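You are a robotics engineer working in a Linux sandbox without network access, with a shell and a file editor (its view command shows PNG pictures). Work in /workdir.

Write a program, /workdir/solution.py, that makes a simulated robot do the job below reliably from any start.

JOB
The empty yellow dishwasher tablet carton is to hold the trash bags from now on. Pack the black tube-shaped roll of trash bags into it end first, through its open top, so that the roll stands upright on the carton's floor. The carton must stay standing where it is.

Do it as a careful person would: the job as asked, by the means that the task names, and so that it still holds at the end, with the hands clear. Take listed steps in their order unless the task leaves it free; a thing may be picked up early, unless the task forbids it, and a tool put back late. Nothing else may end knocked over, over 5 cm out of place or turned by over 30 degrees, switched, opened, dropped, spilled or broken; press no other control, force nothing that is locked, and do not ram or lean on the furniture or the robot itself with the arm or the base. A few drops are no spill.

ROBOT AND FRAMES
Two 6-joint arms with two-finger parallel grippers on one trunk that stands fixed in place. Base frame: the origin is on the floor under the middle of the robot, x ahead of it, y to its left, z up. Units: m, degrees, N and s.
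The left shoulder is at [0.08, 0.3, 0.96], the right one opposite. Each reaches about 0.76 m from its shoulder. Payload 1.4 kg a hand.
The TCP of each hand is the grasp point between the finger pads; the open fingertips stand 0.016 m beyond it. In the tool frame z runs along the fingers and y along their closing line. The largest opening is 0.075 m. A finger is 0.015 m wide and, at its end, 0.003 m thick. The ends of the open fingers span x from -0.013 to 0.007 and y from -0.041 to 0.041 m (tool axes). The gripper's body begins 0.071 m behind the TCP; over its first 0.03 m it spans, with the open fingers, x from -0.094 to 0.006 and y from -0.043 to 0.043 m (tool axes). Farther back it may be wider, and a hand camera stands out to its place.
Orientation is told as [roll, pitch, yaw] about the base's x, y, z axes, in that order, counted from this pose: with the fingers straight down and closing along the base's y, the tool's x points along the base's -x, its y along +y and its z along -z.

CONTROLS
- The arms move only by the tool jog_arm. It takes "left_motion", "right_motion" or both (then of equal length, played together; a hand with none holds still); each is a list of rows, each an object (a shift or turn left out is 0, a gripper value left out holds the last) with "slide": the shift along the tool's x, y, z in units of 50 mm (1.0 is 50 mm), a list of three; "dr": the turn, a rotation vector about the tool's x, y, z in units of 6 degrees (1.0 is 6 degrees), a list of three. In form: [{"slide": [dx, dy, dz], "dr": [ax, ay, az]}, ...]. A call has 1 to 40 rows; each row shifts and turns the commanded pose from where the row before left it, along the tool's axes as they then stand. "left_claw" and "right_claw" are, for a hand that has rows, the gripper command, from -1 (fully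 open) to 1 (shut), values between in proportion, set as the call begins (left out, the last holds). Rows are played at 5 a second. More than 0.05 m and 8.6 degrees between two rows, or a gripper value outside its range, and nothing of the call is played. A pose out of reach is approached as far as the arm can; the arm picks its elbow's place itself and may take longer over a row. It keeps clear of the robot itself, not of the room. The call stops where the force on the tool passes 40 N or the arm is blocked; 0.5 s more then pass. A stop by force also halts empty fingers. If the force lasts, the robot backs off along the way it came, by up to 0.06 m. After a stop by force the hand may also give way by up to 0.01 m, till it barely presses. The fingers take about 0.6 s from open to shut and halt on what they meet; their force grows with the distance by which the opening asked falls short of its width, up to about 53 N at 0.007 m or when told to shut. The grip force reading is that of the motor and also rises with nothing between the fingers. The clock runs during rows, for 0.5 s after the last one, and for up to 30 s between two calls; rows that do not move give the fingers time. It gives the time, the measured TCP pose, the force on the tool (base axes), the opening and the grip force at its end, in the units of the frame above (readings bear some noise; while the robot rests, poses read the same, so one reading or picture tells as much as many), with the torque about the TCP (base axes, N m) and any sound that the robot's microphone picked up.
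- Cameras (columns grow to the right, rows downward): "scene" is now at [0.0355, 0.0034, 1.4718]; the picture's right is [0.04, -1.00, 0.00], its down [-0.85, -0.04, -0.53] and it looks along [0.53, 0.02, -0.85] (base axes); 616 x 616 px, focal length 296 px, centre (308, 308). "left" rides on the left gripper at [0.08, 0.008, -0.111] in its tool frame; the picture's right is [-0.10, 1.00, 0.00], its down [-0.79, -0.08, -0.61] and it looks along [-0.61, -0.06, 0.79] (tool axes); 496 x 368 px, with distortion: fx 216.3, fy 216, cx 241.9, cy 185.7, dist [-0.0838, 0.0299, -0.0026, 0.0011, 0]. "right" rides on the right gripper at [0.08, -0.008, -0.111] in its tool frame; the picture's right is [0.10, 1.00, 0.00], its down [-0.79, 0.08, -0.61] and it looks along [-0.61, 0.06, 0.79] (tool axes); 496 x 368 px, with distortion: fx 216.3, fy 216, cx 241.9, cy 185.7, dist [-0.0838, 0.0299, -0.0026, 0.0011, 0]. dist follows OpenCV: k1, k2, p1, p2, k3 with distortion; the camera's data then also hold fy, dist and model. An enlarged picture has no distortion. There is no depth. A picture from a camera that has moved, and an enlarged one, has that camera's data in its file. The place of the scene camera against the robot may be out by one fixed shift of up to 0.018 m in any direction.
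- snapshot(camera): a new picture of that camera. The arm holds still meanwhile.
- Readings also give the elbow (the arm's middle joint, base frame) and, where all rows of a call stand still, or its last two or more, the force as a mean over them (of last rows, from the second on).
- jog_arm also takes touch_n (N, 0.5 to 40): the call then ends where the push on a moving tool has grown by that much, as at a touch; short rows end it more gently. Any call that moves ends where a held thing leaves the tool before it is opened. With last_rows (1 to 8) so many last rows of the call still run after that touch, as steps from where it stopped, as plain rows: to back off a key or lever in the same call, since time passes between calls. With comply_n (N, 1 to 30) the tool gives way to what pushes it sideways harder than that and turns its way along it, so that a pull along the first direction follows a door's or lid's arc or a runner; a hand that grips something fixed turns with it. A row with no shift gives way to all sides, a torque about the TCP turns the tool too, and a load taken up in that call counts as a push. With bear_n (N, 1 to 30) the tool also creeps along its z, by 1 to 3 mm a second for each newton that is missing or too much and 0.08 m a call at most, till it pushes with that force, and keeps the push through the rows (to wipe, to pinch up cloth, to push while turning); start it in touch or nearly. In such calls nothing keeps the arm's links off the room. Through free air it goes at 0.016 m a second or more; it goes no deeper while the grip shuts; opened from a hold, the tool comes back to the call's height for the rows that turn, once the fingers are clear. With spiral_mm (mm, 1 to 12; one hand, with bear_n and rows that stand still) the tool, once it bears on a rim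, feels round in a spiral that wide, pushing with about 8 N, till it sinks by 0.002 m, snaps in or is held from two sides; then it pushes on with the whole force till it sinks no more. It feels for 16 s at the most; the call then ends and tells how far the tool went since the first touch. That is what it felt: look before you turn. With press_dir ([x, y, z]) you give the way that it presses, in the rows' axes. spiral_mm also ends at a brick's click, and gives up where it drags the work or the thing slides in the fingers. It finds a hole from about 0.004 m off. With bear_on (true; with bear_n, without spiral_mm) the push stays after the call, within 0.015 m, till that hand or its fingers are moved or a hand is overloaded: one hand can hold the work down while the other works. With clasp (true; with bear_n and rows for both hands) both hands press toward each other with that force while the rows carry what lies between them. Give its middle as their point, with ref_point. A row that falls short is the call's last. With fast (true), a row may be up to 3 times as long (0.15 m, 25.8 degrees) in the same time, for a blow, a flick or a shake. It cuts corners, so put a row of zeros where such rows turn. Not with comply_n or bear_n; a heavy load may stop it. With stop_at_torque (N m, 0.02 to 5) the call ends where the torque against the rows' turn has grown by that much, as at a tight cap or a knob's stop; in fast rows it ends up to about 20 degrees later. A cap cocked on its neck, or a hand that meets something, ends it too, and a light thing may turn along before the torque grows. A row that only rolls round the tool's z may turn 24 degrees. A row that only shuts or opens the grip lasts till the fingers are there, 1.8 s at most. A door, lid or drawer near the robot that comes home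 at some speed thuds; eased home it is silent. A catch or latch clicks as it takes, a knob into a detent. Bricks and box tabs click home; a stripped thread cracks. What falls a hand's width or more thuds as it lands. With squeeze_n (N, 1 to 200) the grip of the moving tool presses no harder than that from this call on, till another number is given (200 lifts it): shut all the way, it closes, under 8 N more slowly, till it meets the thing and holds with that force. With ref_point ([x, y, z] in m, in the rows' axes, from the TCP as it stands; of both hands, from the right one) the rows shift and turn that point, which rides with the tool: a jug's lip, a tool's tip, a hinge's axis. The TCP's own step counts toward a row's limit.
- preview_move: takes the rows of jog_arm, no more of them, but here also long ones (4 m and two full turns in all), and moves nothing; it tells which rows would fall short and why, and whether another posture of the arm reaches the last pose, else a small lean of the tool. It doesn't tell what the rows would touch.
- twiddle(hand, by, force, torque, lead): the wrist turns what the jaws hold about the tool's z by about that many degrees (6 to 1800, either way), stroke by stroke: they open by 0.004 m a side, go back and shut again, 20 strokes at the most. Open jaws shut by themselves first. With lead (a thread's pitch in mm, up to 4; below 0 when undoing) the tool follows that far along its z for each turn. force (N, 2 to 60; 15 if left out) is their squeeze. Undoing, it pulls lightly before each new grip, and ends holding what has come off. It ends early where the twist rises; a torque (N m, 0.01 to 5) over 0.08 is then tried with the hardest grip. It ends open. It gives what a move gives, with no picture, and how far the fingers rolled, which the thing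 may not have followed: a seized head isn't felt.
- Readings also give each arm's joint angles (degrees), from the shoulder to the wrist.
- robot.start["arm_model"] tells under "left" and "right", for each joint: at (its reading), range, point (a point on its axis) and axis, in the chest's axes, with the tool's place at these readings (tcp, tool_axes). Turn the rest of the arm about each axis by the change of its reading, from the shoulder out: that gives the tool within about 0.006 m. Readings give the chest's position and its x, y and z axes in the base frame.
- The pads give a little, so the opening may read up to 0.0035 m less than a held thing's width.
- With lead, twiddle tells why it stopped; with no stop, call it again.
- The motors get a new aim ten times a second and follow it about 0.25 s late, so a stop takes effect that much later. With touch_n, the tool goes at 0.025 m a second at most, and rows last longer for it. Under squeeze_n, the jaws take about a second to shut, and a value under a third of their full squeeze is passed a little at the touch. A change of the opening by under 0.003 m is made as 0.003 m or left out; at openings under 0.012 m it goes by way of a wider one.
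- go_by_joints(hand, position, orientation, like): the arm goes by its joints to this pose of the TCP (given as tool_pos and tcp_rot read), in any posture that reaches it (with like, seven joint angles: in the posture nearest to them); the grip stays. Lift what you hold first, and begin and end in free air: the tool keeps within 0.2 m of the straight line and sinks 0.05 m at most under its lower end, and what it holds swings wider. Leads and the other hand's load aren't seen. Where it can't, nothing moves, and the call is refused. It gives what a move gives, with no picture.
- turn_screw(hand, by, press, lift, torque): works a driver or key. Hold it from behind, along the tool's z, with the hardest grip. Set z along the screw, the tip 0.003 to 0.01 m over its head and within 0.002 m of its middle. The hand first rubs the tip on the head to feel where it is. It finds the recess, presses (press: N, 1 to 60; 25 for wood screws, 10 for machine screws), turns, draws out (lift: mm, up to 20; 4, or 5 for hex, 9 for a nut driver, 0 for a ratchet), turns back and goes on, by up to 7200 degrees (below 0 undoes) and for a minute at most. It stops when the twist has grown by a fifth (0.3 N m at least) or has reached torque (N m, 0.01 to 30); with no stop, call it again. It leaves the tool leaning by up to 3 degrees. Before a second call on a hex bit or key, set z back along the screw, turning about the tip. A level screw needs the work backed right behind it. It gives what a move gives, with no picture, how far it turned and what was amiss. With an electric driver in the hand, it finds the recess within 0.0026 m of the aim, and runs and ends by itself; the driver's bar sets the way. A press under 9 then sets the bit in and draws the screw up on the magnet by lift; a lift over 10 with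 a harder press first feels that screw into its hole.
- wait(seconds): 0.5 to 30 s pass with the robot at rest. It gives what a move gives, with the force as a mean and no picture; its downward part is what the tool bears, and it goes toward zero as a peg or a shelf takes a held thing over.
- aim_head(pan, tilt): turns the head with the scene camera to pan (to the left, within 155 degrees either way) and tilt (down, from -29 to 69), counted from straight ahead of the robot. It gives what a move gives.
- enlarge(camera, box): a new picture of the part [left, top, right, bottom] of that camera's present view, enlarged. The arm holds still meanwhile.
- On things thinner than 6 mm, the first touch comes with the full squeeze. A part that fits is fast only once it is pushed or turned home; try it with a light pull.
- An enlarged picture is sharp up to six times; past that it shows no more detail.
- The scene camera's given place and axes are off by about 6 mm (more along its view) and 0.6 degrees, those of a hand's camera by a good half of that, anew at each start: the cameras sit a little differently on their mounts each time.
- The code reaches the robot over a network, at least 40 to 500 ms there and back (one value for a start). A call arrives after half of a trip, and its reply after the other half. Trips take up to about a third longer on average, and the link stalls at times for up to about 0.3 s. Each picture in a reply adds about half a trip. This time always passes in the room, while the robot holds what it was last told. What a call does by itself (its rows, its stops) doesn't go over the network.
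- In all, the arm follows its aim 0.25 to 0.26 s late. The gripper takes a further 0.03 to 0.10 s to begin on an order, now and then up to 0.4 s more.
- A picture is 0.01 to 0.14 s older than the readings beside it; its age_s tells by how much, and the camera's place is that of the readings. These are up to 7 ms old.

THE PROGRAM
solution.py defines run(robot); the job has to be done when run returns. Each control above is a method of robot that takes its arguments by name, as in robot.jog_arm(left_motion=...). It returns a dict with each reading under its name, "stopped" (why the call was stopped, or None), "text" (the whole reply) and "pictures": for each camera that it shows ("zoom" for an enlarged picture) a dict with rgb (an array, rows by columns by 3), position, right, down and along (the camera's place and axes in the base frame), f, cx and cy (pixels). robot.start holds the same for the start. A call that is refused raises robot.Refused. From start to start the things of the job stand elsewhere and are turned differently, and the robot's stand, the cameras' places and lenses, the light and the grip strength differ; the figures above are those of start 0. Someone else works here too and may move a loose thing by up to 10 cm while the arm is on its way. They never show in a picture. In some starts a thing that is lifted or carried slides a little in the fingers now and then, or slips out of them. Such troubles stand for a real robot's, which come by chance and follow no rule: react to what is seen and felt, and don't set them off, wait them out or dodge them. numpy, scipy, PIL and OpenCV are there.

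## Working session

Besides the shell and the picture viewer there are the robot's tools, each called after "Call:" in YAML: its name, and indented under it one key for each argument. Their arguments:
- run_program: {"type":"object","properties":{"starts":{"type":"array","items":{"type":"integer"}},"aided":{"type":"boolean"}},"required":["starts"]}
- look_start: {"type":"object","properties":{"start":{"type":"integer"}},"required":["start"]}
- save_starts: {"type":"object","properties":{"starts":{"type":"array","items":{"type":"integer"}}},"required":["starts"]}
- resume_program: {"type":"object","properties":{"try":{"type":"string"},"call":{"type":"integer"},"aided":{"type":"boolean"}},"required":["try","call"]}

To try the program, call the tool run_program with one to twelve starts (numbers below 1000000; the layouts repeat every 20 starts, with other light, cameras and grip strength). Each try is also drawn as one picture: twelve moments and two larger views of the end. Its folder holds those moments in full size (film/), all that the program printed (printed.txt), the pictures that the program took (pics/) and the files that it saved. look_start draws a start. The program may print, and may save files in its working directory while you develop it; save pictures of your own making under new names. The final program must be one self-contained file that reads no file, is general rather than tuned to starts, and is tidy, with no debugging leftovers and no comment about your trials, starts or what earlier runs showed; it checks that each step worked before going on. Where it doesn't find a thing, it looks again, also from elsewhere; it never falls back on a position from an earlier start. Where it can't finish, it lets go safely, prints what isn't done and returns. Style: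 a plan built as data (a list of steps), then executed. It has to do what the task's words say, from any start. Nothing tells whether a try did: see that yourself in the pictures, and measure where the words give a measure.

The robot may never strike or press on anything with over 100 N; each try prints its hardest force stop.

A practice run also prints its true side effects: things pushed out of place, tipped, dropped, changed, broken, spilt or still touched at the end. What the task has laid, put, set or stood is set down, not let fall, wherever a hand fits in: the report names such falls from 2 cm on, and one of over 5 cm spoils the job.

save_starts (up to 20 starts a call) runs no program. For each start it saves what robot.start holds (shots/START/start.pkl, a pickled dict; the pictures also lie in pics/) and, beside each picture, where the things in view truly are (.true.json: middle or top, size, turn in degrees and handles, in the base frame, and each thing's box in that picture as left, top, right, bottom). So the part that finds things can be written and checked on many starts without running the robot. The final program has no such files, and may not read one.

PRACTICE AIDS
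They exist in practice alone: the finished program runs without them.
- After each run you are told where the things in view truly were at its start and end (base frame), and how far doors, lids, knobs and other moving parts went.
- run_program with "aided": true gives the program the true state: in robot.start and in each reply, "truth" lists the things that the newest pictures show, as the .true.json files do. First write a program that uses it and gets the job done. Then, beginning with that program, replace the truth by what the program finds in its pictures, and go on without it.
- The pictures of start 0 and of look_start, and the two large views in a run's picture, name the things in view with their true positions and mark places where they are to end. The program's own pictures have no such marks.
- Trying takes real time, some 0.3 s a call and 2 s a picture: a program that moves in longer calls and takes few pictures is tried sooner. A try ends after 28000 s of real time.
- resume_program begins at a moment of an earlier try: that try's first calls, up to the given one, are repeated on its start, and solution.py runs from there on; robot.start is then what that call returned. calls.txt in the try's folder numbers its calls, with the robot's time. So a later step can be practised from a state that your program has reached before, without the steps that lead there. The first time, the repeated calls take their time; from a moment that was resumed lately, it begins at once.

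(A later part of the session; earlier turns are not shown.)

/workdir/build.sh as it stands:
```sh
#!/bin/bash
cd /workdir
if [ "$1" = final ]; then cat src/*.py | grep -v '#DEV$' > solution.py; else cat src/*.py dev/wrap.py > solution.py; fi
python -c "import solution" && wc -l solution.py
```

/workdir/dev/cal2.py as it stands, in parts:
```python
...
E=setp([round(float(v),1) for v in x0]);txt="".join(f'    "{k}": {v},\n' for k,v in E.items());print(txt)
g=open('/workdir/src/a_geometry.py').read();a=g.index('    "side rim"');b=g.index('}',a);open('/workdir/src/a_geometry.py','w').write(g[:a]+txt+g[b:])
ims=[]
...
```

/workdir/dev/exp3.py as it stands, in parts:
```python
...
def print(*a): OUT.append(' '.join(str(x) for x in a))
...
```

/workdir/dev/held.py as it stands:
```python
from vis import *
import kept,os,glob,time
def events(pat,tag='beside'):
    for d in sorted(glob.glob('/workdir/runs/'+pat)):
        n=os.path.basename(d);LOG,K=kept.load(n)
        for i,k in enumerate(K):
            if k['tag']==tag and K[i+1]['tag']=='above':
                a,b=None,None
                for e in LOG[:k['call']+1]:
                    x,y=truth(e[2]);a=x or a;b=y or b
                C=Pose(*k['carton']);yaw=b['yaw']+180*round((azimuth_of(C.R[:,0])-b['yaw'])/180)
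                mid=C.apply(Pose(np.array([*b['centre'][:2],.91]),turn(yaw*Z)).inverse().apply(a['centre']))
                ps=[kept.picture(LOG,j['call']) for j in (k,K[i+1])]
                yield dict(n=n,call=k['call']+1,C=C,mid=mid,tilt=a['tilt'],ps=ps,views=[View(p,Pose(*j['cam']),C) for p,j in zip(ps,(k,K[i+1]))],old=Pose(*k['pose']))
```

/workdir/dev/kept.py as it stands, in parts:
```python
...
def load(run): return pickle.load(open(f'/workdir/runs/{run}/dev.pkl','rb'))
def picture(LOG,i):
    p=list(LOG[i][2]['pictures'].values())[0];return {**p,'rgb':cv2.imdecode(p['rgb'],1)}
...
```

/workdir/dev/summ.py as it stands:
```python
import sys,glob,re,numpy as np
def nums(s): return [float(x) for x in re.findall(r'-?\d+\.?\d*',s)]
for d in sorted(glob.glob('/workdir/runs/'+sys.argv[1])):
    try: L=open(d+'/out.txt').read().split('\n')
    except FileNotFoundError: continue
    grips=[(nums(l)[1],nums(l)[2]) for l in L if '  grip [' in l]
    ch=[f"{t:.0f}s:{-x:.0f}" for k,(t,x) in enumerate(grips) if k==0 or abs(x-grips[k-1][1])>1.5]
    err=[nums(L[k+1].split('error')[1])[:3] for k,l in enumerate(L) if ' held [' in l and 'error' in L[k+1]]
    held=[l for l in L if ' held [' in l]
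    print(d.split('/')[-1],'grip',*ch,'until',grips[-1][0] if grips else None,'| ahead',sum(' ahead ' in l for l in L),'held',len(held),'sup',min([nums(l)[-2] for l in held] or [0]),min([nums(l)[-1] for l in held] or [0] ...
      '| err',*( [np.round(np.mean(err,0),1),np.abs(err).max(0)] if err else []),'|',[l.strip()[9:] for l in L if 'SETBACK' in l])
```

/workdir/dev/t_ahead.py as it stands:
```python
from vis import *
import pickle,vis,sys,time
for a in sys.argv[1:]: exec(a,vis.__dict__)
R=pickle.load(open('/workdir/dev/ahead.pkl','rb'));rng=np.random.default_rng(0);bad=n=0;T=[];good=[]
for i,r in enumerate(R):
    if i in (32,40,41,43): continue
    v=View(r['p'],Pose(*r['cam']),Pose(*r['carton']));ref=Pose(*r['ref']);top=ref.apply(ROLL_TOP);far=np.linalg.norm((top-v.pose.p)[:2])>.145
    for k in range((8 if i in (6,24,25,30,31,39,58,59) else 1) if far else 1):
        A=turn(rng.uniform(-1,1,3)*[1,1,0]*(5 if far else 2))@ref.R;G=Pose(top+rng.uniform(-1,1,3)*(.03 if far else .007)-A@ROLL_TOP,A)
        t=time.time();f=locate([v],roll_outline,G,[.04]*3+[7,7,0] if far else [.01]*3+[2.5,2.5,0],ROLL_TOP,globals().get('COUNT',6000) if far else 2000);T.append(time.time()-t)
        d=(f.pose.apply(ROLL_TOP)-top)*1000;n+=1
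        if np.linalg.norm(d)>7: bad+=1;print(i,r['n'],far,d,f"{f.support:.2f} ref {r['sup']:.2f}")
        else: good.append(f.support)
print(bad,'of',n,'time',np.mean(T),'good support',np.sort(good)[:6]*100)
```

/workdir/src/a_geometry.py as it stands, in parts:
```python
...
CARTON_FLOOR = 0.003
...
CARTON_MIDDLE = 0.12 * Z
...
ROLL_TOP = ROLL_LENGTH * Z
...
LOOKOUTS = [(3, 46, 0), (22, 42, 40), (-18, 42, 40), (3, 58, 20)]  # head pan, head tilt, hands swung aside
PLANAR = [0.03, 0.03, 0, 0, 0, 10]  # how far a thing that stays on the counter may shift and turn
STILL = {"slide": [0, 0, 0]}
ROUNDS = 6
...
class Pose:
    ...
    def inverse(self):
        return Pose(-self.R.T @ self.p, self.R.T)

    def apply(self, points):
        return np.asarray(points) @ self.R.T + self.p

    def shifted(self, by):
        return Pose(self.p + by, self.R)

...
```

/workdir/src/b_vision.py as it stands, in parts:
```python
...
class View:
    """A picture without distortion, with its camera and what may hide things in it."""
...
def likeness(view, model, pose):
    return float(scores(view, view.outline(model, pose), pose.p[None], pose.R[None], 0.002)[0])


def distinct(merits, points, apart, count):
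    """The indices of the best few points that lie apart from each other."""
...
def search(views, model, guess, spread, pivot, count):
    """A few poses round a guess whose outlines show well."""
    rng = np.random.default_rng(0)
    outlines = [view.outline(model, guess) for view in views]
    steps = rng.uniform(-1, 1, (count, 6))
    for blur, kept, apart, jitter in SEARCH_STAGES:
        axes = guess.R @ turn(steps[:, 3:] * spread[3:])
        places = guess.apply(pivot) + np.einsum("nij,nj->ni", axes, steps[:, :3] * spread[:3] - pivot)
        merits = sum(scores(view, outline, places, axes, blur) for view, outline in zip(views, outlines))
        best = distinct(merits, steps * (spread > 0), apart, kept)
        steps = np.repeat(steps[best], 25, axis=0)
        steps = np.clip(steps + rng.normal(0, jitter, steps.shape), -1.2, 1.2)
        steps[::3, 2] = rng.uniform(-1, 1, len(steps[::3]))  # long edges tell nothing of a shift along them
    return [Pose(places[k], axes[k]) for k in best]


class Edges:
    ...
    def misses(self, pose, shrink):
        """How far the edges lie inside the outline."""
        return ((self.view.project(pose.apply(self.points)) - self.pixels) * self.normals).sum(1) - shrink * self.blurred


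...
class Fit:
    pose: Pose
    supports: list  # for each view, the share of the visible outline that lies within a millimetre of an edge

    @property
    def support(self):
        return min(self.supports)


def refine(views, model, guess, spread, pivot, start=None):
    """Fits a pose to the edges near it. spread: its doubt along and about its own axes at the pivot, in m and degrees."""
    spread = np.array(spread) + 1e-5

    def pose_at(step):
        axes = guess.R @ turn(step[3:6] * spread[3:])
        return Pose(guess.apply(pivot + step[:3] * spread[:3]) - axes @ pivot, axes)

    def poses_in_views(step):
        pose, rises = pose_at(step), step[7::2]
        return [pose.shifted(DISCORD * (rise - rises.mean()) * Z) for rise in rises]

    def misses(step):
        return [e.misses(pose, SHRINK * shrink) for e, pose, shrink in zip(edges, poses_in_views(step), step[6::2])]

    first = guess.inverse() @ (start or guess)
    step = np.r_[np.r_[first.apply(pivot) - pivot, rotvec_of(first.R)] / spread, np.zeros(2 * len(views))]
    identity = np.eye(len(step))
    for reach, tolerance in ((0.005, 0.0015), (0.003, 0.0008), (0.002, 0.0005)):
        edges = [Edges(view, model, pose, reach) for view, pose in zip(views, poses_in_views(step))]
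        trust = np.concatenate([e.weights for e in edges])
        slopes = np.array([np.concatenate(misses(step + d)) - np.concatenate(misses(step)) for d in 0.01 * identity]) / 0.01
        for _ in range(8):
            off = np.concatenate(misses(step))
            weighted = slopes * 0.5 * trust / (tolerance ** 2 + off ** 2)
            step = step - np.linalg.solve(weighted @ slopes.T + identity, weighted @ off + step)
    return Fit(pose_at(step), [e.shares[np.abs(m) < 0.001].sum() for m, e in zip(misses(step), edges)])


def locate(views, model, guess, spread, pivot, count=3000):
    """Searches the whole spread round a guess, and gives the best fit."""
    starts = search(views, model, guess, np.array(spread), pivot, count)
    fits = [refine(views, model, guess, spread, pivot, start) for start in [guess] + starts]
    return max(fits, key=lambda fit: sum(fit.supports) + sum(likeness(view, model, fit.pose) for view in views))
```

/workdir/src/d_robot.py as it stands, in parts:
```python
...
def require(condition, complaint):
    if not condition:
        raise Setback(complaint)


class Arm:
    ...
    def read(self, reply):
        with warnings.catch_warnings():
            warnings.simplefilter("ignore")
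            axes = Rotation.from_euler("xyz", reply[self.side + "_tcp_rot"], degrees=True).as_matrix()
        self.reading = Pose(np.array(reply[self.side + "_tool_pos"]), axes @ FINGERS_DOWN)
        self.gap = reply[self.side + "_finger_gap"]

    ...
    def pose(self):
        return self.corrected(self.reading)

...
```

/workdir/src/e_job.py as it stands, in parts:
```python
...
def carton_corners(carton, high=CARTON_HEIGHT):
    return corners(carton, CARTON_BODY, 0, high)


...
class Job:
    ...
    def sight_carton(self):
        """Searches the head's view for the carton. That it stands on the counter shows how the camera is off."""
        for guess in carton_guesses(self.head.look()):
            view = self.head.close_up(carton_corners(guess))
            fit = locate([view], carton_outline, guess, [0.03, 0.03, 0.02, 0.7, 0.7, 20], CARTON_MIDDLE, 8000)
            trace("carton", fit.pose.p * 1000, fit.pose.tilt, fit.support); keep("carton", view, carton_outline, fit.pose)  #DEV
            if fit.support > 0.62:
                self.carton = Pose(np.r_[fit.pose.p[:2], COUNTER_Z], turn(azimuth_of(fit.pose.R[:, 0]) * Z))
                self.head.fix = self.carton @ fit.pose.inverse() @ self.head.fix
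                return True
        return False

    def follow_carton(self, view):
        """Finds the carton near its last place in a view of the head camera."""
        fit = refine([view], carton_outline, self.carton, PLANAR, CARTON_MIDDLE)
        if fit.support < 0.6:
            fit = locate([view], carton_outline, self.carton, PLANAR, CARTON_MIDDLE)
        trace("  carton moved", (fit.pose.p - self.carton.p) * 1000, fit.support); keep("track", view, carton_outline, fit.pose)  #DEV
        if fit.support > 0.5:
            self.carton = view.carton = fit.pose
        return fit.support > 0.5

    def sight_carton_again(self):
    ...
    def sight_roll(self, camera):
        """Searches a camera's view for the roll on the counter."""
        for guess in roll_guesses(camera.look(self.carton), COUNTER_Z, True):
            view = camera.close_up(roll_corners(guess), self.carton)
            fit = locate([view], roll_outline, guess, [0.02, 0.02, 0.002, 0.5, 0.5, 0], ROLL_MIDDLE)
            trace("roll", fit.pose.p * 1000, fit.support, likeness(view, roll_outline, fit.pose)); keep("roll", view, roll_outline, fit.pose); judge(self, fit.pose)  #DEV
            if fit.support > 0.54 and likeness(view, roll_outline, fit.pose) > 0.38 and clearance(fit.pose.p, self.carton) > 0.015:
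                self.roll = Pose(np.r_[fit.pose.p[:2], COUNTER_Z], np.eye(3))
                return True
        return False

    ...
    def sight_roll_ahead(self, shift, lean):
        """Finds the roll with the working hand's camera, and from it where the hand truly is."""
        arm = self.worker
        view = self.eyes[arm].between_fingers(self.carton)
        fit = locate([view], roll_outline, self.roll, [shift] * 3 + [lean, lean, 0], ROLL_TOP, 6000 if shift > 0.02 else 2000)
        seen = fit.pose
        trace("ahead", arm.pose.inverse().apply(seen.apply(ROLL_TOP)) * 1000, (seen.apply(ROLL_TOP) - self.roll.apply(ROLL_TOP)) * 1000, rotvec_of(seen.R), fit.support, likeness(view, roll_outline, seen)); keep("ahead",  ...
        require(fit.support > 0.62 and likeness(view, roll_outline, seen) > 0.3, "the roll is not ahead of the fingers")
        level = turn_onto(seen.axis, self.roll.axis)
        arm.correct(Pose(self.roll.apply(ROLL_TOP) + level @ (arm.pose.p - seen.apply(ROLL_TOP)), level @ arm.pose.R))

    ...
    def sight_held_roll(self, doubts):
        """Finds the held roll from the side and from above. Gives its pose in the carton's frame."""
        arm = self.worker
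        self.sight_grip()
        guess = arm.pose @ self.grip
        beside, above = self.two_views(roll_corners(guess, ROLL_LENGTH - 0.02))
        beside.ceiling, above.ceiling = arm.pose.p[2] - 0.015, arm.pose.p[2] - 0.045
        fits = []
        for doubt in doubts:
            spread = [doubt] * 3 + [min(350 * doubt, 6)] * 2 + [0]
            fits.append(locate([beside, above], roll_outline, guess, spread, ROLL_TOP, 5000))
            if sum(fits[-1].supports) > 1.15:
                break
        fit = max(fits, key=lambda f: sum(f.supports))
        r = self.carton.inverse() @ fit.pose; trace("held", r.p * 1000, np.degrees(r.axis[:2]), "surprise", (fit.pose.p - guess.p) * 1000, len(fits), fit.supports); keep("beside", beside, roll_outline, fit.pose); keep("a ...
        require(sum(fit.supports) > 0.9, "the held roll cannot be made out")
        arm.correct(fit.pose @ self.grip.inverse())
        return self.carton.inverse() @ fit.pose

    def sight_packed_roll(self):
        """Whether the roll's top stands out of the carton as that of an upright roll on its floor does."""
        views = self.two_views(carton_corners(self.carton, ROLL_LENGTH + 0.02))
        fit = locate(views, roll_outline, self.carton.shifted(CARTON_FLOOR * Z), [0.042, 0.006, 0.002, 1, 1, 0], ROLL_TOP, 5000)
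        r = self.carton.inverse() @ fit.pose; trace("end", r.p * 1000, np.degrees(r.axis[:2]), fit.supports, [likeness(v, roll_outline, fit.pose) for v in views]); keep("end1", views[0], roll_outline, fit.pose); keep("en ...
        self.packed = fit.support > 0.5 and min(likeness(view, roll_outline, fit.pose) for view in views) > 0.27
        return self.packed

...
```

View /tmp/a.png

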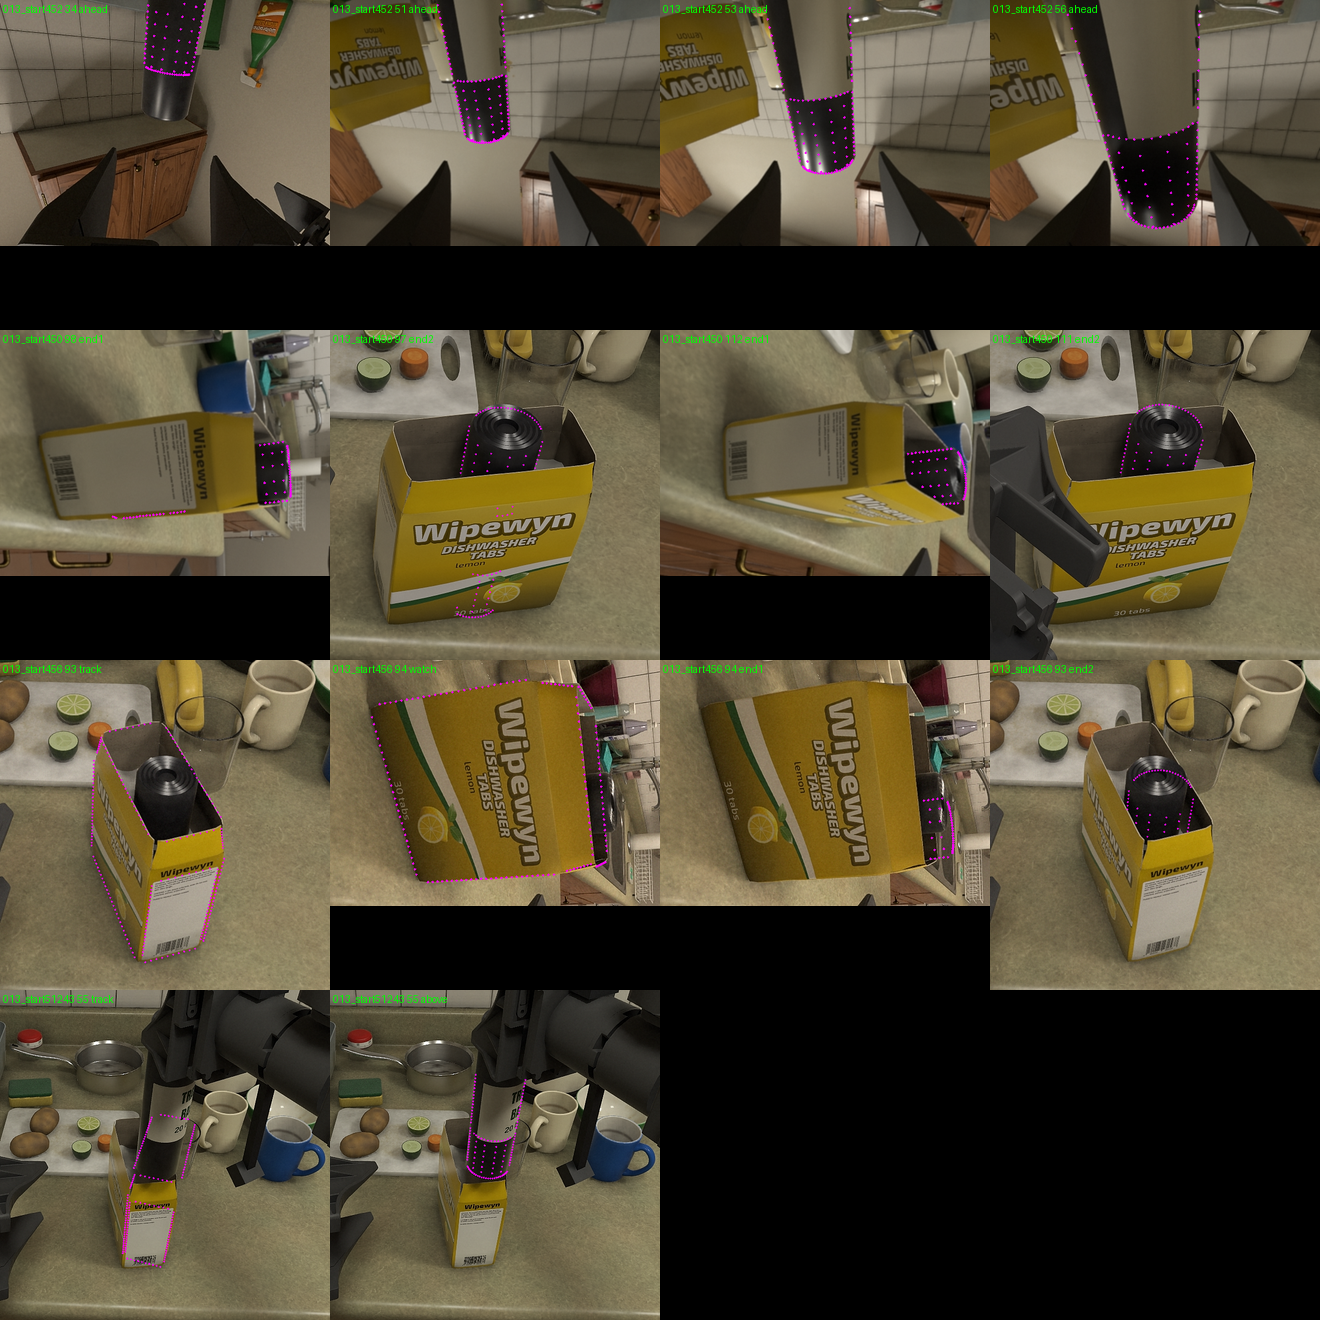

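```bash
cd /workdir && python - <<'EOF'
def edit(p):
    global s,path
    path=p; s=open(p).read()
def rep(a,b):
    global s
    assert s.count(a)==1,(a,s.count(a)); s=s.replace(a,b); open(path,'w').write(s)
edit('src/b_vision.py')
rep('''    steps = rng.uniform(-1, 1, (count, 6))
''','''    extents = np.r_[spread[:3], 0.1 * np.radians(spread[3:])]  # how far each freedom moves the outline
    steps = rng.uniform(-1, 1, (count, 6))
''')
rep('distinct(merits, steps * (spread > 0), apart, kept)','distinct(merits, steps * extents / extents.max(), apart, kept)')
edit('src/e_job.py')
rep('''        """Finds the carton near its last place in a view of the head camera."""
        fit = refine([view], carton_outline, self.carton, PLANAR, CARTON_MIDDLE)
        if fit.support < 0.6:
            fit = locate([view], carton_outline, self.carton, PLANAR, CARTON_MIDDLE)
''','''        """Whether a view of the head shows the carton plainly near its last place, or half hidden right there."""
        fit = refine([view], carton_outline, self.carton, [0.03, 0.03, 0, 0, 0, 10], CARTON_MIDDLE)
        shift = np.abs(carton_corners(fit.pose) - carton_corners(self.carton)).max()
''')
rep('''        if fit.support > 0.5:
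            self.carton = view.carton = fit.pose
        return fit.support > 0.5
''','''        if fit.support > 0.75:
            self.carton = fit.pose
        view.carton = self.carton
        return fit.support > (0.5 if shift < 0.002 else 0.75)
''')
rep('if fit.support > 0.62:\n                self.carton','if fit.support > 0.72:\n                self.carton')
rep('[0.042, 0.006, 0.002, 1, 1, 0]','[0.042, 0.0035, 0.002, 0.6, 0.6, 0]')
edit('src/a_geometry.py')
rep('PLANAR = [0.03, 0.03, 0, 0, 0, 10]  # how far a thing that stays on the counter may shift and turn\n','')
EOF
cd dev; cat > t_end.py <<'EOF'
from vis import *
import kept,sys,glob,os
from multiprocessing import Pool
def V(LOG,k): return View(kept.picture(LOG,k['call']),Pose(*k['cam']),k['carton'] and Pose(*k['carton']))
def one(run):
    LOG,KEPT=kept.load(run);out=[]
    for a,b in zip([k for k in KEPT if k['tag']=='end1'],[k for k in KEPT if k['tag']=='end2']):
        vs=[V(LOG,a),V(LOG,b)];C=vs[0].carton
        f=locate(vs,roll_outline,C.shifted(CARTON_FLOOR*Z),[0.042,0.0035,0.002,.6,.6,0],ROLL_TOP,3000)
        r=(C.inverse()@f.pose).apply(ROLL_TOP)*1000;old=(C.inverse()@Pose(*a['pose'])).apply(ROLL_TOP)*1000
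        out.append((run,f.support,min(likeness(v,roll_outline,f.pose) for v in vs),sum(f.supports)+sum(likeness(v,roll_outline,f.pose) for v in vs),r,old))
    return out
if __name__=='__main__':
    runs=[os.path.basename(r) for p in sys.argv[1:] for r in sorted(glob.glob('/workdir/runs/'+p))]
    with Pool(2) as p: R=sum(p.map(one,runs),[])
    pos=[r for r in R if not r[0].startswith('010')];neg=[r for r in R if r[0].startswith('010')]
    for k in (1,2,3): print('pos',np.sort([r[k] for r in pos])[:6]*100,'neg',np.sort([r[k] for r in neg])[-6:]*100)
    for r in pos:
        if np.linalg.norm(r[4]-r[5])>2.5: print(r)
EOF
cat > t_452.py <<'EOF'
from t_end import *
LOG,KEPT=kept.load('013_start452');k=[k for k in KEPT if k['tag']=='ahead'][0];v=V(LOG,k)
G=Pose(*[q for q in KEPT if q['tag']=='roll' and q['call']<k['call']][-1]['pose']);G=Pose(np.r_[G.p[:2],.91],np.eye(3))
for n in (3000,6000,12000):
    f=locate([v],roll_outline,G,[.04]*3+[7,7,0],ROLL_TOP,n);print((f.pose.apply(ROLL_TOP)-G.apply(ROLL_TOP))*1000,f.support,likeness(v,roll_outline,f.pose))
for dz in (0,.02,.04,.05,.06,.07):
    f=refine([v],roll_outline,G,[.04]*3+[7,7,0],ROLL_TOP,Pose(*k['pose']).shifted(dz*Pose(*k['pose']).axis));print(dz,(f.pose.apply(ROLL_TOP)-G.apply(ROLL_TOP))*1000,f.support,likeness(v,roll_outline,f.pose))
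EOF
export OMP_NUM_THREADS=1; python t_452.py; python t_end.py '00[89]*' '01[013]*'; python t_ahead.py
```

```text
[  9.7   8.3 -32.7] 0.47058823529411764 0.4324382895293538
[ 10.1   8.5 -25.7] 0.453405017921147 0.4167325177912911
[  9.7   8.3 -32.7] 0.47058823529411764 0.43247176522674907
0 [ 10.    8.5 -18.8] 0.34925864909390447 0.38386642230958545
0.02 [ -2.5  -0.1 -13. ] 0.3393148450244699 0.40954378889820403
0.04 [-2.2 -0.9 10.1] 0.6096423017107311 0.37250971458306115
0.05 [-1.7 -0.5 11.4] 0.7010785824345147 0.3732485547758901
0.06 [-2.1 -1.7 41.1] 0.4840116279069767 0.38562126438133415
0.07 [-2.4 -1.7 33.9] 0.4545454545454545 0.3449631380836624
pos [26.1 32.1 42.7 62.5 63.9 64.1] neg [37.5 39.8 40.4 41.1 41.1 44.6]
pos [21.5 26.9 30.6 32.9 33.2 33.7] neg [ 8.5 11.9 14.3 16.9 17.8 19.5]
pos [202.4 202.8 215.  216.4 217.6 224.8] neg [125.6 129.  129.3 143.6 155.6 169.4]
('009_start404', np.float64(0.830188679245283), 0.42316577172989306, np.float64(2.672810675581745), array([ 17.3,  -1.1, 190.8]), array([ 33.1,  -2.5, 190.8]))
('009_start405', np.float64(0.26086956521739124), 0.3374392036562187, np.float64(2.0283372460978604), array([-15.2,   0.9, 191. ]), array([-12.1,  -0.6, 190.4]))
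('011_start512348', np.float64(0.32075471698113206), 0.38420847579434797, np.float64(2.0242659772697205), array([ 12.5,   2.1, 191.4]), array([  9.5,  -2.9, 191.3]))
('013_start450', np.float64(0.4273504273504274), 0.269324865998924, np.float64(2.1496620363945507), array([-11.3,  -6.8, 191.9]), array([  6.4,  -4.3, 192.2]))
('013_start456', np.float64(0.638888888888889), 0.21515400434802184, np.float64(2.176238904411508), array([ 15.1,   1.1, 194.1]), array([ 37.2,  -5.3, 196.7]))
30 007_start217 True [ 25.2  -9.  -71.3] 0.54 ref 0.88
1 of 119 time 0.6039148959792963 good support [71.1 71.5 71.5 71.9 71.9 73.2]
```

```bash
cd /workdir && python - <<'EOF'
def edit(p):
    global s,path
    path=p; s=open(p).read()
def rep(a,b):
    global s
    assert s.count(a)==1,(a,s.count(a)); s=s.replace(a,b); open(path,'w').write(s)
edit('src/b_vision.py')
rep('''within a millimetre of an edge

    @property
    def support(self):
        return min(self.supports)
''','''within a millimetre of an edge
    likenesses: list  # for each view, how well the colours along the outline suit the thing

    @property
    def support(self):
        return np.mean(self.supports)

    @property
    def merit(self):
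        return self.support + np.mean(self.likenesses)
''')
rep('''    return Fit(pose_at(step), [e.shares[np.abs(m) < 0.001].sum() for m, e in zip(misses(step), edges)])
''','''    supports = [e.shares[np.abs(m) < 0.001].sum() for m, e in zip(misses(step), edges)]
    return Fit(pose_at(step), supports, [likeness(view, model, pose_at(step)) for view in views])
''')
a=s.index('def locate(')
s=s[:a]+'''def locate(views, model, guess, spread, pivot, count=3000):
    """Searches the whole spread round a guess, and gives the best fit."""
    def best(starts):
        return max((refine(views, model, guess, spread, pivot, start) for start in starts), key=lambda fit: fit.merit)

    pose = best([guess] + search(views, model, guess, np.array(spread), pivot, count)).pose
    risen = (pose.apply(pivot) - guess.apply(pivot)) @ pose.axis
    heights = np.linspace(-spread[2], spread[2], 1 + int(spread[2] / 0.004))
    return best([pose] + [pose.shifted((height - risen) * pose.axis) for height in heights])
'''
open(path,'w').write(s)
edit('src/e_job.py')
rep('if fit.support > 0.54 and likeness(view, roll_outline, fit.pose) > 0.38 and','if fit.support > 0.54 and fit.merit > 1 and')
rep('require(fit.support > 0.62 and likeness(view, roll_outline, seen) > 0.3,','require(fit.support > 0.62 and fit.merit > 1,')
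rep('if sum(fits[-1].supports) > 1.15:','if fits[-1].support > 0.58:')
rep('key=lambda f: sum(f.supports))','key=lambda fit: fit.merit)')
rep('require(sum(fit.supports) > 0.9,','require(fit.support > 0.45,')
rep('self.packed = fit.support > 0.5 and min(likeness(view, roll_outline, fit.pose) for view in views) > 0.27','self.packed = fit.merit > 0.94 and min(fit.likenesses) > 0.2')
EOF
cd dev; python - <<'EOF'
s=open('t_end.py').read()
s=s.replace('[0.042,0.0035,0.002,.6,.6,0],ROLL_TOP,3000','eval(os.environ["SP"]),ROLL_TOP,3000').replace('f.support,min(likeness(v,roll_outline,f.pose) for v in vs),sum(f.supports)+sum(likeness(v,roll_outline,f.pose) for v in vs)','min(f.supports),min(f.likenesses),f.merit').replace('print(r)','print(r[0],np.array(r[1:4])*100,r[4],r[5])')
open('t_end.py','w').write(s)
EOF
export OMP_NUM_THREADS=1; python t_452.py | head -3; for sp in '[0.042,0.006,0.002,1,1,0]' '[0.042,0.005,0.004,.6,.6,0]'; do SP=$sp python t_end.py '00[89]*' '01[013]*'; done; python t_ahead.py
```

```text
[-1.8 -0.5 11.4] 0.7010785824345147 0.3731076758284363
[-1.7 -0.5 11.4] 0.7010785824345147 0.3731266595755472
[-1.7 -0.5 11.4] 0.7010785824345147 0.3732201673558676
pos [31.  44.7 64.6 66.7 66.7 68.3] neg [36.4 40.6 42.3 43.1 44.8 45.2]
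pos [23.7 26.7 29.8 30.8 32.9 33.1] neg [ 9.7 11.4 14.7 16.4 17.1 23.8]
pos [ 92.2 107.5 108.3 112.  113.8 115.8] neg [58.5 59.7 74.8 76.5 76.7 80.1]
009_start404 [ 86.8  42.3 132.6] [ 17.2  -1.1 190.8] [ 33.1  -2.5 190.8]
009_start418 [ 44.7  29.8 107.5] [ -3.4  -3.  191.7] [ -9.8   1.6 190.2]
013_start450 [31.  26.7 92.2] [-11.8  -7.5 192.7] [  6.4  -4.3 192.2]
013_start456 [ 75.8  23.7 113.8] [ 15.1   1.2 190.6] [ 37.2  -5.3 196.7]
pos [33.8 59.3 66.7 68.3 69.4 70.2] neg [39.  39.1 40.7 40.9 41.1 52.7]
pos [24.6 25.5 26.  30.9 31.9 33.2] neg [ 7.5  7.7 14.3 16.4 17.3 17.4]
pos [100.9 102.5 108.4 112.  115.7 116. ] neg [63.  63.3 63.3 72.8 83.  83.1]
009_start404 [ 86.8  42.3 135.7] [ 17.   -1.1 190.6] [ 33.1  -2.5 190.8]
011_start512348 [ 33.8  34.6 102.5] [ 11.9   1.3 192.6] [  9.5  -2.9 191.3]
013_start456 [ 78.8  24.6 116. ] [ 15.1   1.1 190.5] [ 37.2  -5.3 196.7]
30 007_start217 True [18.2 -4.9 13.2] 0.65 ref 0.88
1 of 119 time 0.6550796572901622 good support [69.5 69.5 70.6 71.5 71.5 71.9]
```

```bash
cd /workdir && sed -i 's/\[0.042, 0.0035, 0.002, 0.6, 0.6, 0\], ROLL_TOP, 5000)/[0.042, 0.005, 0.004, 0.6, 0.6, 0], ROLL_TOP)/; s/fit.merit > 0.94 and/fit.merit > 0.92 and/' src/e_job.py && cd dev && export OMP_NUM_THREADS=1; (python t_ahead.py 'COUNT=12000' > /tmp/o1 &  python t_ahead.py 'SEARCH_STAGES[-1]=(0.001,10,0.2,0)' > /tmp/o2; wait); cat /tmp/o1 /tmp/o2; grep -n "COUNT" t_ahead.py | cut -c1-60; cat t_held5.py
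```

```text
30 007_start217 True [18.2 -4.9 13.2] 0.65 ref 0.88
1 of 119 time 0.764659210413444 good support [69.5 69.5 70.6 71.5 71.5 71.9]
30 007_start217 True [18.2 -4.9 13.2] 0.65 ref 0.88
1 of 119 time 0.8084273819162064 good support [69.1 69.5 71.5 71.9 71.9 71.9]
10:        t=time.time();f=locate([v],roll_outline,G,[.04]*3
from held import *
import vis,sys,pickle
for a in sys.argv[1:]: exec(a,vis.__dict__)
rng=np.random.default_rng(1);E=[];T=[];ims=[]
for e in events('00[67]*'):
    z=e['mid'][2]-.91-.095
    if z<.17: continue
    b,a=e['views'];C=e['C'];b.carton=a.carton=None
    for v,sp in((b,[.05,.05,.05,7,7,9]),(a,[.03,.03,0,0,0,10])):
        f=refine([v],carton_outline,C,sp,CARTON_MIDDLE);v.pose=C@f.pose.inverse()@v.pose;v.carton=C
    top=e['mid'][2]+.095;b.ceiling=top-.03;a.ceiling=top-.06
    for k in range(5 if '219' in e['n'] else 1):
        R=turn(rng.normal(0,1.5,3)*[1,1,0]);G=Pose(e['mid']+.095*Z+rng.uniform(-1,1,3)*.01-R@ROLL_TOP,R)
        t=time.time()
        f=locate([b,a],roll_outline,G,[.013,.013,.013,5,5,0],ROLL_TOP,5000)
        T.append(time.time()-t);d=C.R.T@(f.pose.apply(ROLL_MIDDLE)-e['mid'])*1000;E.append(np.r_[d,f.pose.tilt-e['tilt'],f.supports])
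        if np.abs(E[-1][:2]).max()>3:
            print(f"{e['n'][4:]:9s}{e['call']:3d} z={z*1000:.0f}",d,f"tilt {f.pose.tilt:.1f}/{e['tilt']}",np.array(f.supports)*100,C.R.T@(G.apply(ROLL_MIDDLE)-e['mid'])*1000)
E=np.array(E);np.set_printoptions(precision=2);print(len(E),'mean',E.mean(0),'sd',E.std(0),'time',np.mean(T))
```

```bash
cd /workdir/dev && export OMP_NUM_THREADS=1; cat > /tmp/loc.py <<'EOF'
def locate(views, model, guess, spread, pivot, count=3000):
    def best(starts):
        return max((refine(views, model, guess, spread, pivot, start) for start in starts), key=lambda fit: fit.merit)
    pose = best([guess] + search(views, model, guess, np.array(spread), pivot, count)).pose
    risen = (pose.apply(pivot) - guess.apply(pivot)) @ pose.axis
    heights = np.linspace(-spread[2], spread[2], 1 + int(spread[2] / 0.004))
    pose = best([pose] + [pose.shifted((height - risen) * pose.axis) for height in heights]).pose
    return best([pose] + search(views, model, pose, np.array(spread)/2, pivot, count//2))
EOF
sed -i 's/^for a in sys.argv\[1:\]: exec(a,vis.__dict__)/for a in sys.argv[1:]: exec(a,vis.__dict__)\nlocate=vis.locate/' t_ahead.py t_held5.py
(python t_ahead.py 'exec(open("/tmp/loc.py").read())' > /tmp/o1 &  python t_held5.py > /tmp/o2; wait); cat /tmp/o1 /tmp/o2; python t_held5.py 'exec(open("/tmp/loc.py").read())'
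```

```text
0 of 119 time 1.2167519661558777 good support [71.9 72.1 72.8 72.8 72.8 73.2]
75 mean [ 0.62  0.21 -0.99 -0.05  0.64  0.83] sd [0.48 0.69 0.67 0.49 0.06 0.07] time 1.2766613388061523
75 mean [ 0.63  0.2  -0.99 -0.04  0.63  0.83] sd [0.48 0.68 0.67 0.48 0.06 0.07] time 2.2400954405466718
```

```bash
cd /workdir && python - <<'EOF'
p='src/b_vision.py'; s=open(p).read()
a=s.index('    pose = best([guess] + search(')
s=s[:a]+'''    spread = np.array(spread)
    fit = best([guess] + search(views, model, guess, spread, pivot, count))
    if fit.support > 0.75:
        return fit
    risen = (fit.pose.apply(pivot) - guess.apply(pivot)) @ fit.pose.axis  # perhaps only the long edges have been matched
    heights = np.linspace(-spread[2], spread[2], 1 + int(spread[2] / 0.004))
    fit = best([fit.pose] + [fit.pose.shifted((height - risen) * fit.pose.axis) for height in heights])
    return fit if fit.support > 0.7 else best([fit.pose] + search(views, model, fit.pose, spread / 2, pivot, count // 2))
'''
open(p,'w').write(s)
EOF
cd dev; export OMP_NUM_THREADS=1; (python t_ahead.py > /tmp/o1 &  python t_held5.py > /tmp/o2; wait); cat /tmp/o1 /tmp/o2; SP='[0.042,0.005,0.004,.6,.6,0]' python t_end.py '00[89]*' '01[013]*'; cd ..; ./build.sh; cat dev/stage_move.py >> solution.py
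```

```text
0 of 119 time 0.74053989939329 good support [70.6 71.5 71.9 73.  74.9 75.4]
75 mean [ 0.62  0.21 -0.99 -0.04  0.64  0.83] sd [0.48 0.69 0.68 0.49 0.06 0.07] time 1.471491454442342
pos [66.7 66.7 67.2 68.3 70.2 70.2] neg [39.  40.  40.5 41.8 42.7 43.8]
pos [24.1 30.9 31.9 32.7 33.2 33.4] neg [10.8 15.2 18.1 18.1 20.3 20.7]
pos [108.4 112.  114.6 115.8 115.9 116.1] neg [65.5 66.5 67.5 76.  78.  84.8]
008_start316 [ 91.2  38.4 134.8] [  5.9   0.4 190.7] [  8.4  -0.8 191.9]
009_start404 [ 86.8  42.2 135.6] [ 17.   -1.1 190.6] [ 33.1  -2.5 190.8]
013_start456 [ 78.8  24.1 115.8] [ 15.1   1.1 190.5] [ 37.2  -5.3 196.7]
1143 solution.py
```

Call:
run_program:
  starts: [51243,463,464,465,468,478]
  aided: true

```text
start 51243: the program ran to its end; ended at 152 s after 88 calls; force stops 0; side effects: none; picture: runs/014_start51243/film.png
truly, at the start (base frame, m): roll of trash bags middle [0.447, 0.099, 1.005], turned -7.0 degrees; tab box top [0.553, -0.061, 0.913], turned 9.0 degrees; dishwasher tablet box middle [0.553, -0.061, 0.997], turned 9.0 degrees; cutlery drawer middle [0.619, -0.147, 0.758], slid to 0.0 (shut 0.0, open 0.42); wide utensil drawer middle [0.615, 0.468, 0.756], slid to 0.0 (shut 0.0, open 0.42); mug middle [0.705, -0.34, 0.957], turned -130.0 degrees; tumbler middle [0.71, -0.135, 0.956], turned -90.0 degrees
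truly, at the end (base frame, m): roll of trash bags middle [0.538, -0.067, 1.008], turned -26.0 degrees; tab box top [0.553, -0.061, 0.913], turned 9.0 degrees; dishwasher tablet box middle [0.553, -0.061, 0.997], turned 9.0 degrees
truly, parts that move: cutlery drawer slides from 0 (shut) to 420 (open) mm: 0 at the start, 0 to 0 on the way, 0 at the end; wide utensil drawer slides from 0 (shut) to 420 (open) mm: 0 at the start, 0 to 0 on the way, 0 at the end
Could not bring the hand in front of the roll: the roll has been moved.
Could not line the roll up with the opening: the carton is no longer where it was.
Done: the roll stands in the carton.

start 463: the program ran to its end; ended at 170 s after 142 calls; force stops 0; side effects: none; picture: runs/014_start463/film.png
truly, at the start (base frame, m): roll of trash bags middle [0.447, 0.099, 1.005], turned -7.0 degrees; tab box top [0.553, -0.061, 0.913], turned 9.0 degrees; dishwasher tablet box middle [0.553, -0.061, 0.997], turned 9.0 degrees; cutlery drawer middle [0.619, -0.147, 0.758], slid to 0.0 (shut 0.0, open 0.42); wide utensil drawer middle [0.615, 0.468, 0.756], slid to 0.0 (shut 0.0, open 0.42); mug middle [0.705, -0.34, 0.957], turned -130.0 degrees; tumbler middle [0.71, -0.135, 0.956], turned -90.0 degrees
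truly, at the end (base frame, m): roll of trash bags middle [0.534, -0.064, 1.008], turned -17.0 degrees; tab box top [0.553, -0.061, 0.913], turned 9.0 degrees; dishwasher tablet box middle [0.553, -0.061, 0.997], turned 9.0 degrees
truly, parts that move: cutlery drawer slides from 0 (shut) to 420 (open) mm: 0 at the start, 0 to 0 on the way, 0 at the end; wide utensil drawer slides from 0 (shut) to 420 (open) mm: 0 at the start, 0 to 0 on the way, 0 at the end
Could not bring the hand in front of the roll: the roll has been moved.
Could not carry the roll over the carton: the carton is out of this hand's reach.
Done: the roll stands in the carton.

start 464: the program ran to its end; ended at 165 s after 133 calls; force stops 0; side effects: none; picture: runs/014_start464/film.png
truly, at the start (base frame, m): roll of trash bags middle [0.46, 0.25, 1.005], turned 174.0 degrees; tab box top [0.506, -0.098, 0.913], turned -10.0 degrees; dishwasher tablet box middle [0.506, -0.098, 0.997], turned -10.0 degrees; wide utensil drawer middle [0.565, 0.468, 0.756], slid to 0.0 (shut 0.0, open 0.42); cutlery drawer middle [0.569, -0.147, 0.758], slid to 0.0 (shut 0.0, open 0.42); mug middle [0.655, -0.34, 0.957], turned -130.0 degrees; tumbler middle [0.66, -0.135, 0.956], turned -90.0 degrees; side plate middle [0.713, 0.39, 0.92], turned -90.0 degrees; mug middle [0.73, -0.22, 0.957], turned 140.0 degrees
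truly, at the end (base frame, m): roll of trash bags middle [0.492, -0.095, 1.008], turned 140.0 degrees; tab box top [0.506, -0.098, 0.913], turned -10.0 degrees; dishwasher tablet box middle [0.506, -0.098, 0.997], turned -10.0 degrees
truly, parts that move: wide utensil drawer slides from 0 (shut) to 420 (open) mm: 0 at the start, 0 to 0 on the way, 0 at the end; cutlery drawer slides from 0 (shut) to 420 (open) mm: 0 at the start, 0 to 0 on the way, 0 at the end
Could not bring the hand in front of the roll: the roll has been moved.
Could not carry the roll over the carton: the carton is not to be seen standing.
Done: the roll stands in the carton.

start 465: the program ran to its end; ended at 123 s after 94 calls; force stops 0; side effects: none; picture: runs/014_start465/film.png
truly, at the start (base frame, m): roll of trash bags middle [0.563, 0.018, 1.005], turned -94.0 degrees; tab box top [0.476, -0.06, 0.913], turned -90.0 degrees; cutlery drawer middle [0.569, -0.197, 0.758], slid to 0.0 (shut 0.0, open 0.42); dishwasher tablet box middle [0.476, -0.06, 0.997], turned -90.0 degrees; wide utensil drawer middle [0.565, 0.418, 0.756], slid to 0.0 (shut 0.0, open 0.42); mug middle [0.655, -0.39, 0.957], turned -130.0 degrees; tumbler middle [0.66, -0.185, 0.956], turned -90.0 degrees; side plate middle [0.713, 0.34, 0.92], turned -90.0 degrees; potato middle [0.685, 0.085, 0.939], turned -70.0 degrees; mug middle [0.73, -0.27, 0.957], turned 140.0 degrees; spoon middle [0.705, 0.197, 0.919], turned -10.0 degrees
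truly, at the end (base frame, m): roll of trash bags middle [0.478, -0.047, 1.008], turned -50.0 degrees; dishwasher tablet box middle [0.476, -0.06, 0.997], turned -90.0 degrees
truly, parts that move: cutlery drawer slides from 0 (shut) to 420 (open) mm: 0 at the start, 0 to 0 on the way, 0 at the end; wide utensil drawer slides from 0 (shut) to 420 (open) mm: 0 at the start, 0 to 0 on the way, 0 at the end
Could not bring the hand in front of the roll: the roll has been moved.
Could not line the roll up with the opening: the carton is no longer where it was.
Done: the roll stands in the carton.

start 468: the program ran to its end; ended at 156 s after 96 calls; force stops 0; side effects: none; picture: runs/014_start468/film.png
truly, at the start (base frame, m): roll of trash bags middle [0.491, 0.071, 1.005], turned -49.0 degrees; tab box top [0.507, -0.065, 0.913], turned -177.0 degrees; cutlery drawer middle [0.569, -0.247, 0.758], slid to 0.0 (shut 0.0, open 0.42); wide utensil drawer middle [0.565, 0.368, 0.756], slid to 0.0 (shut 0.0, open 0.42); dishwasher tablet box middle [0.507, -0.065, 0.997], turned -177.0 degrees; tumbler middle [0.66, -0.235, 0.956], turned -90.0 degrees; mug middle [0.655, -0.44, 0.957], turned -130.0 degrees; side plate middle [0.713, 0.29, 0.92], turned -90.0 degrees; mug middle [0.73, -0.32, 0.957], turned 140.0 degrees; carrot top middle [0.7, -0.11, 0.933], turned -90.0 degrees; cucumber end middle [0.675, -0.065, 0.933], turned -90.0 degrees
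truly, at the end (base frame, m): roll of trash bags middle [0.491, -0.067, 1.008], turned -36.0 degrees; tab box top [0.507, -0.065, 0.913], turned -177.0 degrees; dishwasher tablet box middle [0.507, -0.065, 0.997], turned -177.0 degrees
truly, parts that move: cutlery drawer slides from 0 (shut) to 420 (open) mm: 0 at the start, 0 to 0 on the way, 0 at the end; wide utensil drawer slides from 0 (shut) to 420 (open) mm: 0 at the start, 0 to 0 on the way, 0 at the end
Could not bring the hand in front of the roll: the roll has been moved.
Could not line the roll up with the opening: the carton is no longer where it was.
Done: the roll stands in the carton.

start 478: the program ran to its end; ended at 118 s after 88 calls; force stops 0; side effects: none; picture: runs/014_start478/film.png
truly, at the start (base frame, m): roll of trash bags middle [0.416, 0.123, 1.005], turned -158.0 degrees; wide utensil drawer middle [0.515, 0.418, 0.756], slid to 0.0 (shut 0.0, open 0.42); dishwasher tablet box middle [0.382, -0.132, 0.997], turned 68.0 degrees; side plate middle [0.663, 0.34, 0.92], turned -90.0 degrees; mug middle [0.605, -0.39, 0.957], turned -130.0 degrees; potato middle [0.635, 0.085, 0.939], turned -70.0 degrees; spoon middle [0.655, 0.197, 0.919], turned -10.0 degrees
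truly, at the end (base frame, m): roll of trash bags middle [0.375, -0.146, 1.008], turned -176.0 degrees; dishwasher tablet box middle [0.382, -0.132, 0.997], turned 68.0 degrees; mug middle [0.605, -0.39, 0.957], turned -130.0 degrees; tumbler middle [0.61, -0.185, 0.956], turned -90.0 degrees
truly, parts that move: wide utensil drawer slides from 0 (shut) to 420 (open) mm: 0 at the start, 0 to 0 on the way, 0 at the end; cutlery drawer slides from 0 (shut) to 420 (open) mm: 0 at the start, 0 to 0 on the way, 0 at the end
Could not bring the hand in front of the roll: the roll has been moved.
Could not line the roll up with the opening: the carton is no longer where it was.
Done: the roll stands in the carton.
```

```bash
cd /workdir && grep -E ' hand [lr]|SETB|STAGED|carton' runs/014_start464/out.txt | cut -c1-110 | head -30; grep -E ' hand [lr]|SETB|STAGED' runs/014_start463/out.txt; python dev/kept.py 400 4 014_start464:track,carton; python dev/summ.py '01[34]*' | cut -c1-100
```

```text
  3  10.9 == find the carton
  6  12.0 carton [514.7 -99.6 914.9] 0.50 0.93
  8  12.0 STAGED choose_hand roll [ 0.1 21.8  0. ]
  8  12.0 hand left 0.00 0.02
 10  16.3   carton moved [-0.  0.  0.] 0.93
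 12  16.3 SETBACK bring the hand in front of the roll the roll has been moved
 13  18.5 == find the carton
 16  19.6 carton [514.5 -98.3 910.3] 0.06 0.93
 18  19.6 hand right 0.00 0.02
 20  25.8   carton moved [ 0.  -1.1 -0. ] 0.35
 22  25.8 carton [ 732.7 -125.8  908.2] 0.15 0.13
 26  30.6   carton moved [-0.1 -1.   0. ] 0.52
 28  30.6 carton [ 514.7 -100.9  909.7] 0.51 0.51
 29  30.6 carton [482.5 -54.6 913.1] 0.25 0.27
 30  30.6 carton [ 442.6 -126.8  941.7] 0.80 0.18
 52  56.5 == carry the roll over the carton
 53  56.5   carton moved [-0.3 -2.  -0. ] 0.39
 54  56.5 STAGED carton [-87.3  40.4   0. ]
 54  56.5 SETBACK carry the roll over the carton the carton is not to be seen standing
 63  76.5 == find the carton
 66  77.6 carton [514.4 -98.6 910.1] 0.02 0.93
 68  77.6 hand right 0.00 0.02
 70  83.9   carton moved [-0.1 -1.7  0. ] 0.33
 75  87.7   carton moved [-0.1 -0.8  0. ] 0.52
 98 112.2 == carry the roll over the carton
100 113.8   carton moved [-0.  -0.3 -0. ] 0.54
105 123.9   carton moved [-0.3 -0.4  0. ] 0.91
109 128.7   carton moved [-0.1 -1.   0. ] 0.89
110 128.7 == lower the roll into the carton
113 133.9   carton moved [-0.  0. -0.] 0.91
  8  11.9 STAGED choose_hand roll [-17.4  16.3   0. ]
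  8  11.9 hand right 0.00 0.02
 15  17.4 SETBACK bring the hand in front of the roll the roll has been moved
 22  26.9 hand left 0.00 0.01
 47  53.3 STAGED carton [-14.9 -55.7   0. ]
 47  53.3 SETBACK carry the roll over the carton the carton is out of this hand's reach
 61  71.6 hand right 0.00 0.02
013_start441 grip 52s:24 until 116.6 | ahead 4 held 6 sup 0.43 0.78 | err [ 0.5 -0.4  0.6] [2.4 1.8 
013_start442 grip 61s:25 until 115.3 | ahead 3 held 4 sup 0.55 0.79 | err [-1.  -1.4 -0.3] [1.7 1.8 
013_start447 grip 53s:24 until 95.5 | ahead 6 held 5 sup 0.56 0.75 | err [-0.   1.  -1.5] [0.6 2.  2
013_start449 grip 43s:24 70s:19 until 83.6 | ahead 3 held 4 sup 0.55 0.76 | err [ 0.3 -2.2  0.4] [0.
013_start450 grip 72s:23 until 136.7 | ahead 4 held 4 sup 0.64 0.8 | err [-1.7 -1.7  0.4] [2.  2.6 1
013_start452 grip 90s:20 until 158.4 | ahead 5 held 6 sup 0.62 0.75 | err [-0.4 -0.9 -0.8] [1.1 1.2 
013_start456 grip 56s:21 74s:7 until 114.8 | ahead 3 held 5 sup 0.65 0.64 | err [ 0.   1.3 -0.6] [1.
013_start51243 grip 73s:24 until 221.4 | ahead 5 held 13 sup 0.22 0.67 | err [  3.1 -14.4  -0.7] [13
014_start463 grip 48s:20 103s:24 108s:17 until 149.3 | ahead 8 held 6 sup 0.57 0.75 | err [ 0.2  1.9
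014_start464 grip 51s:20 until 144.5 | ahead 10 held 4 sup 0.73 0.71 | err [-0.3  0.6 -0.7] [0.8 1.3
014_start465 grip 46s:24 until 102.1 | ahead 4 held 6 sup 0.38 0.62 | err [ 0.3  0.1 -1.2] [0.7 0.3 
014_start468 grip 68s:23 until 130.3 | ahead 4 held 5 sup 0.6 0.74 | err [ 1.2 -0.7  0.3] [1.6 0.9 0
014_start478 grip 51s:20 until 97.3 | ahead 3 held 4 sup 0.59 0.72 | err [-0.5  1.3 -0.2] [0.7 2.6 0
014_start51243 grip 66s:22 until 125.3 | ahead 4 held 4 sup 0.67 0.71 | err [ 0.   1.8 -1. ] [1.1 3.
```

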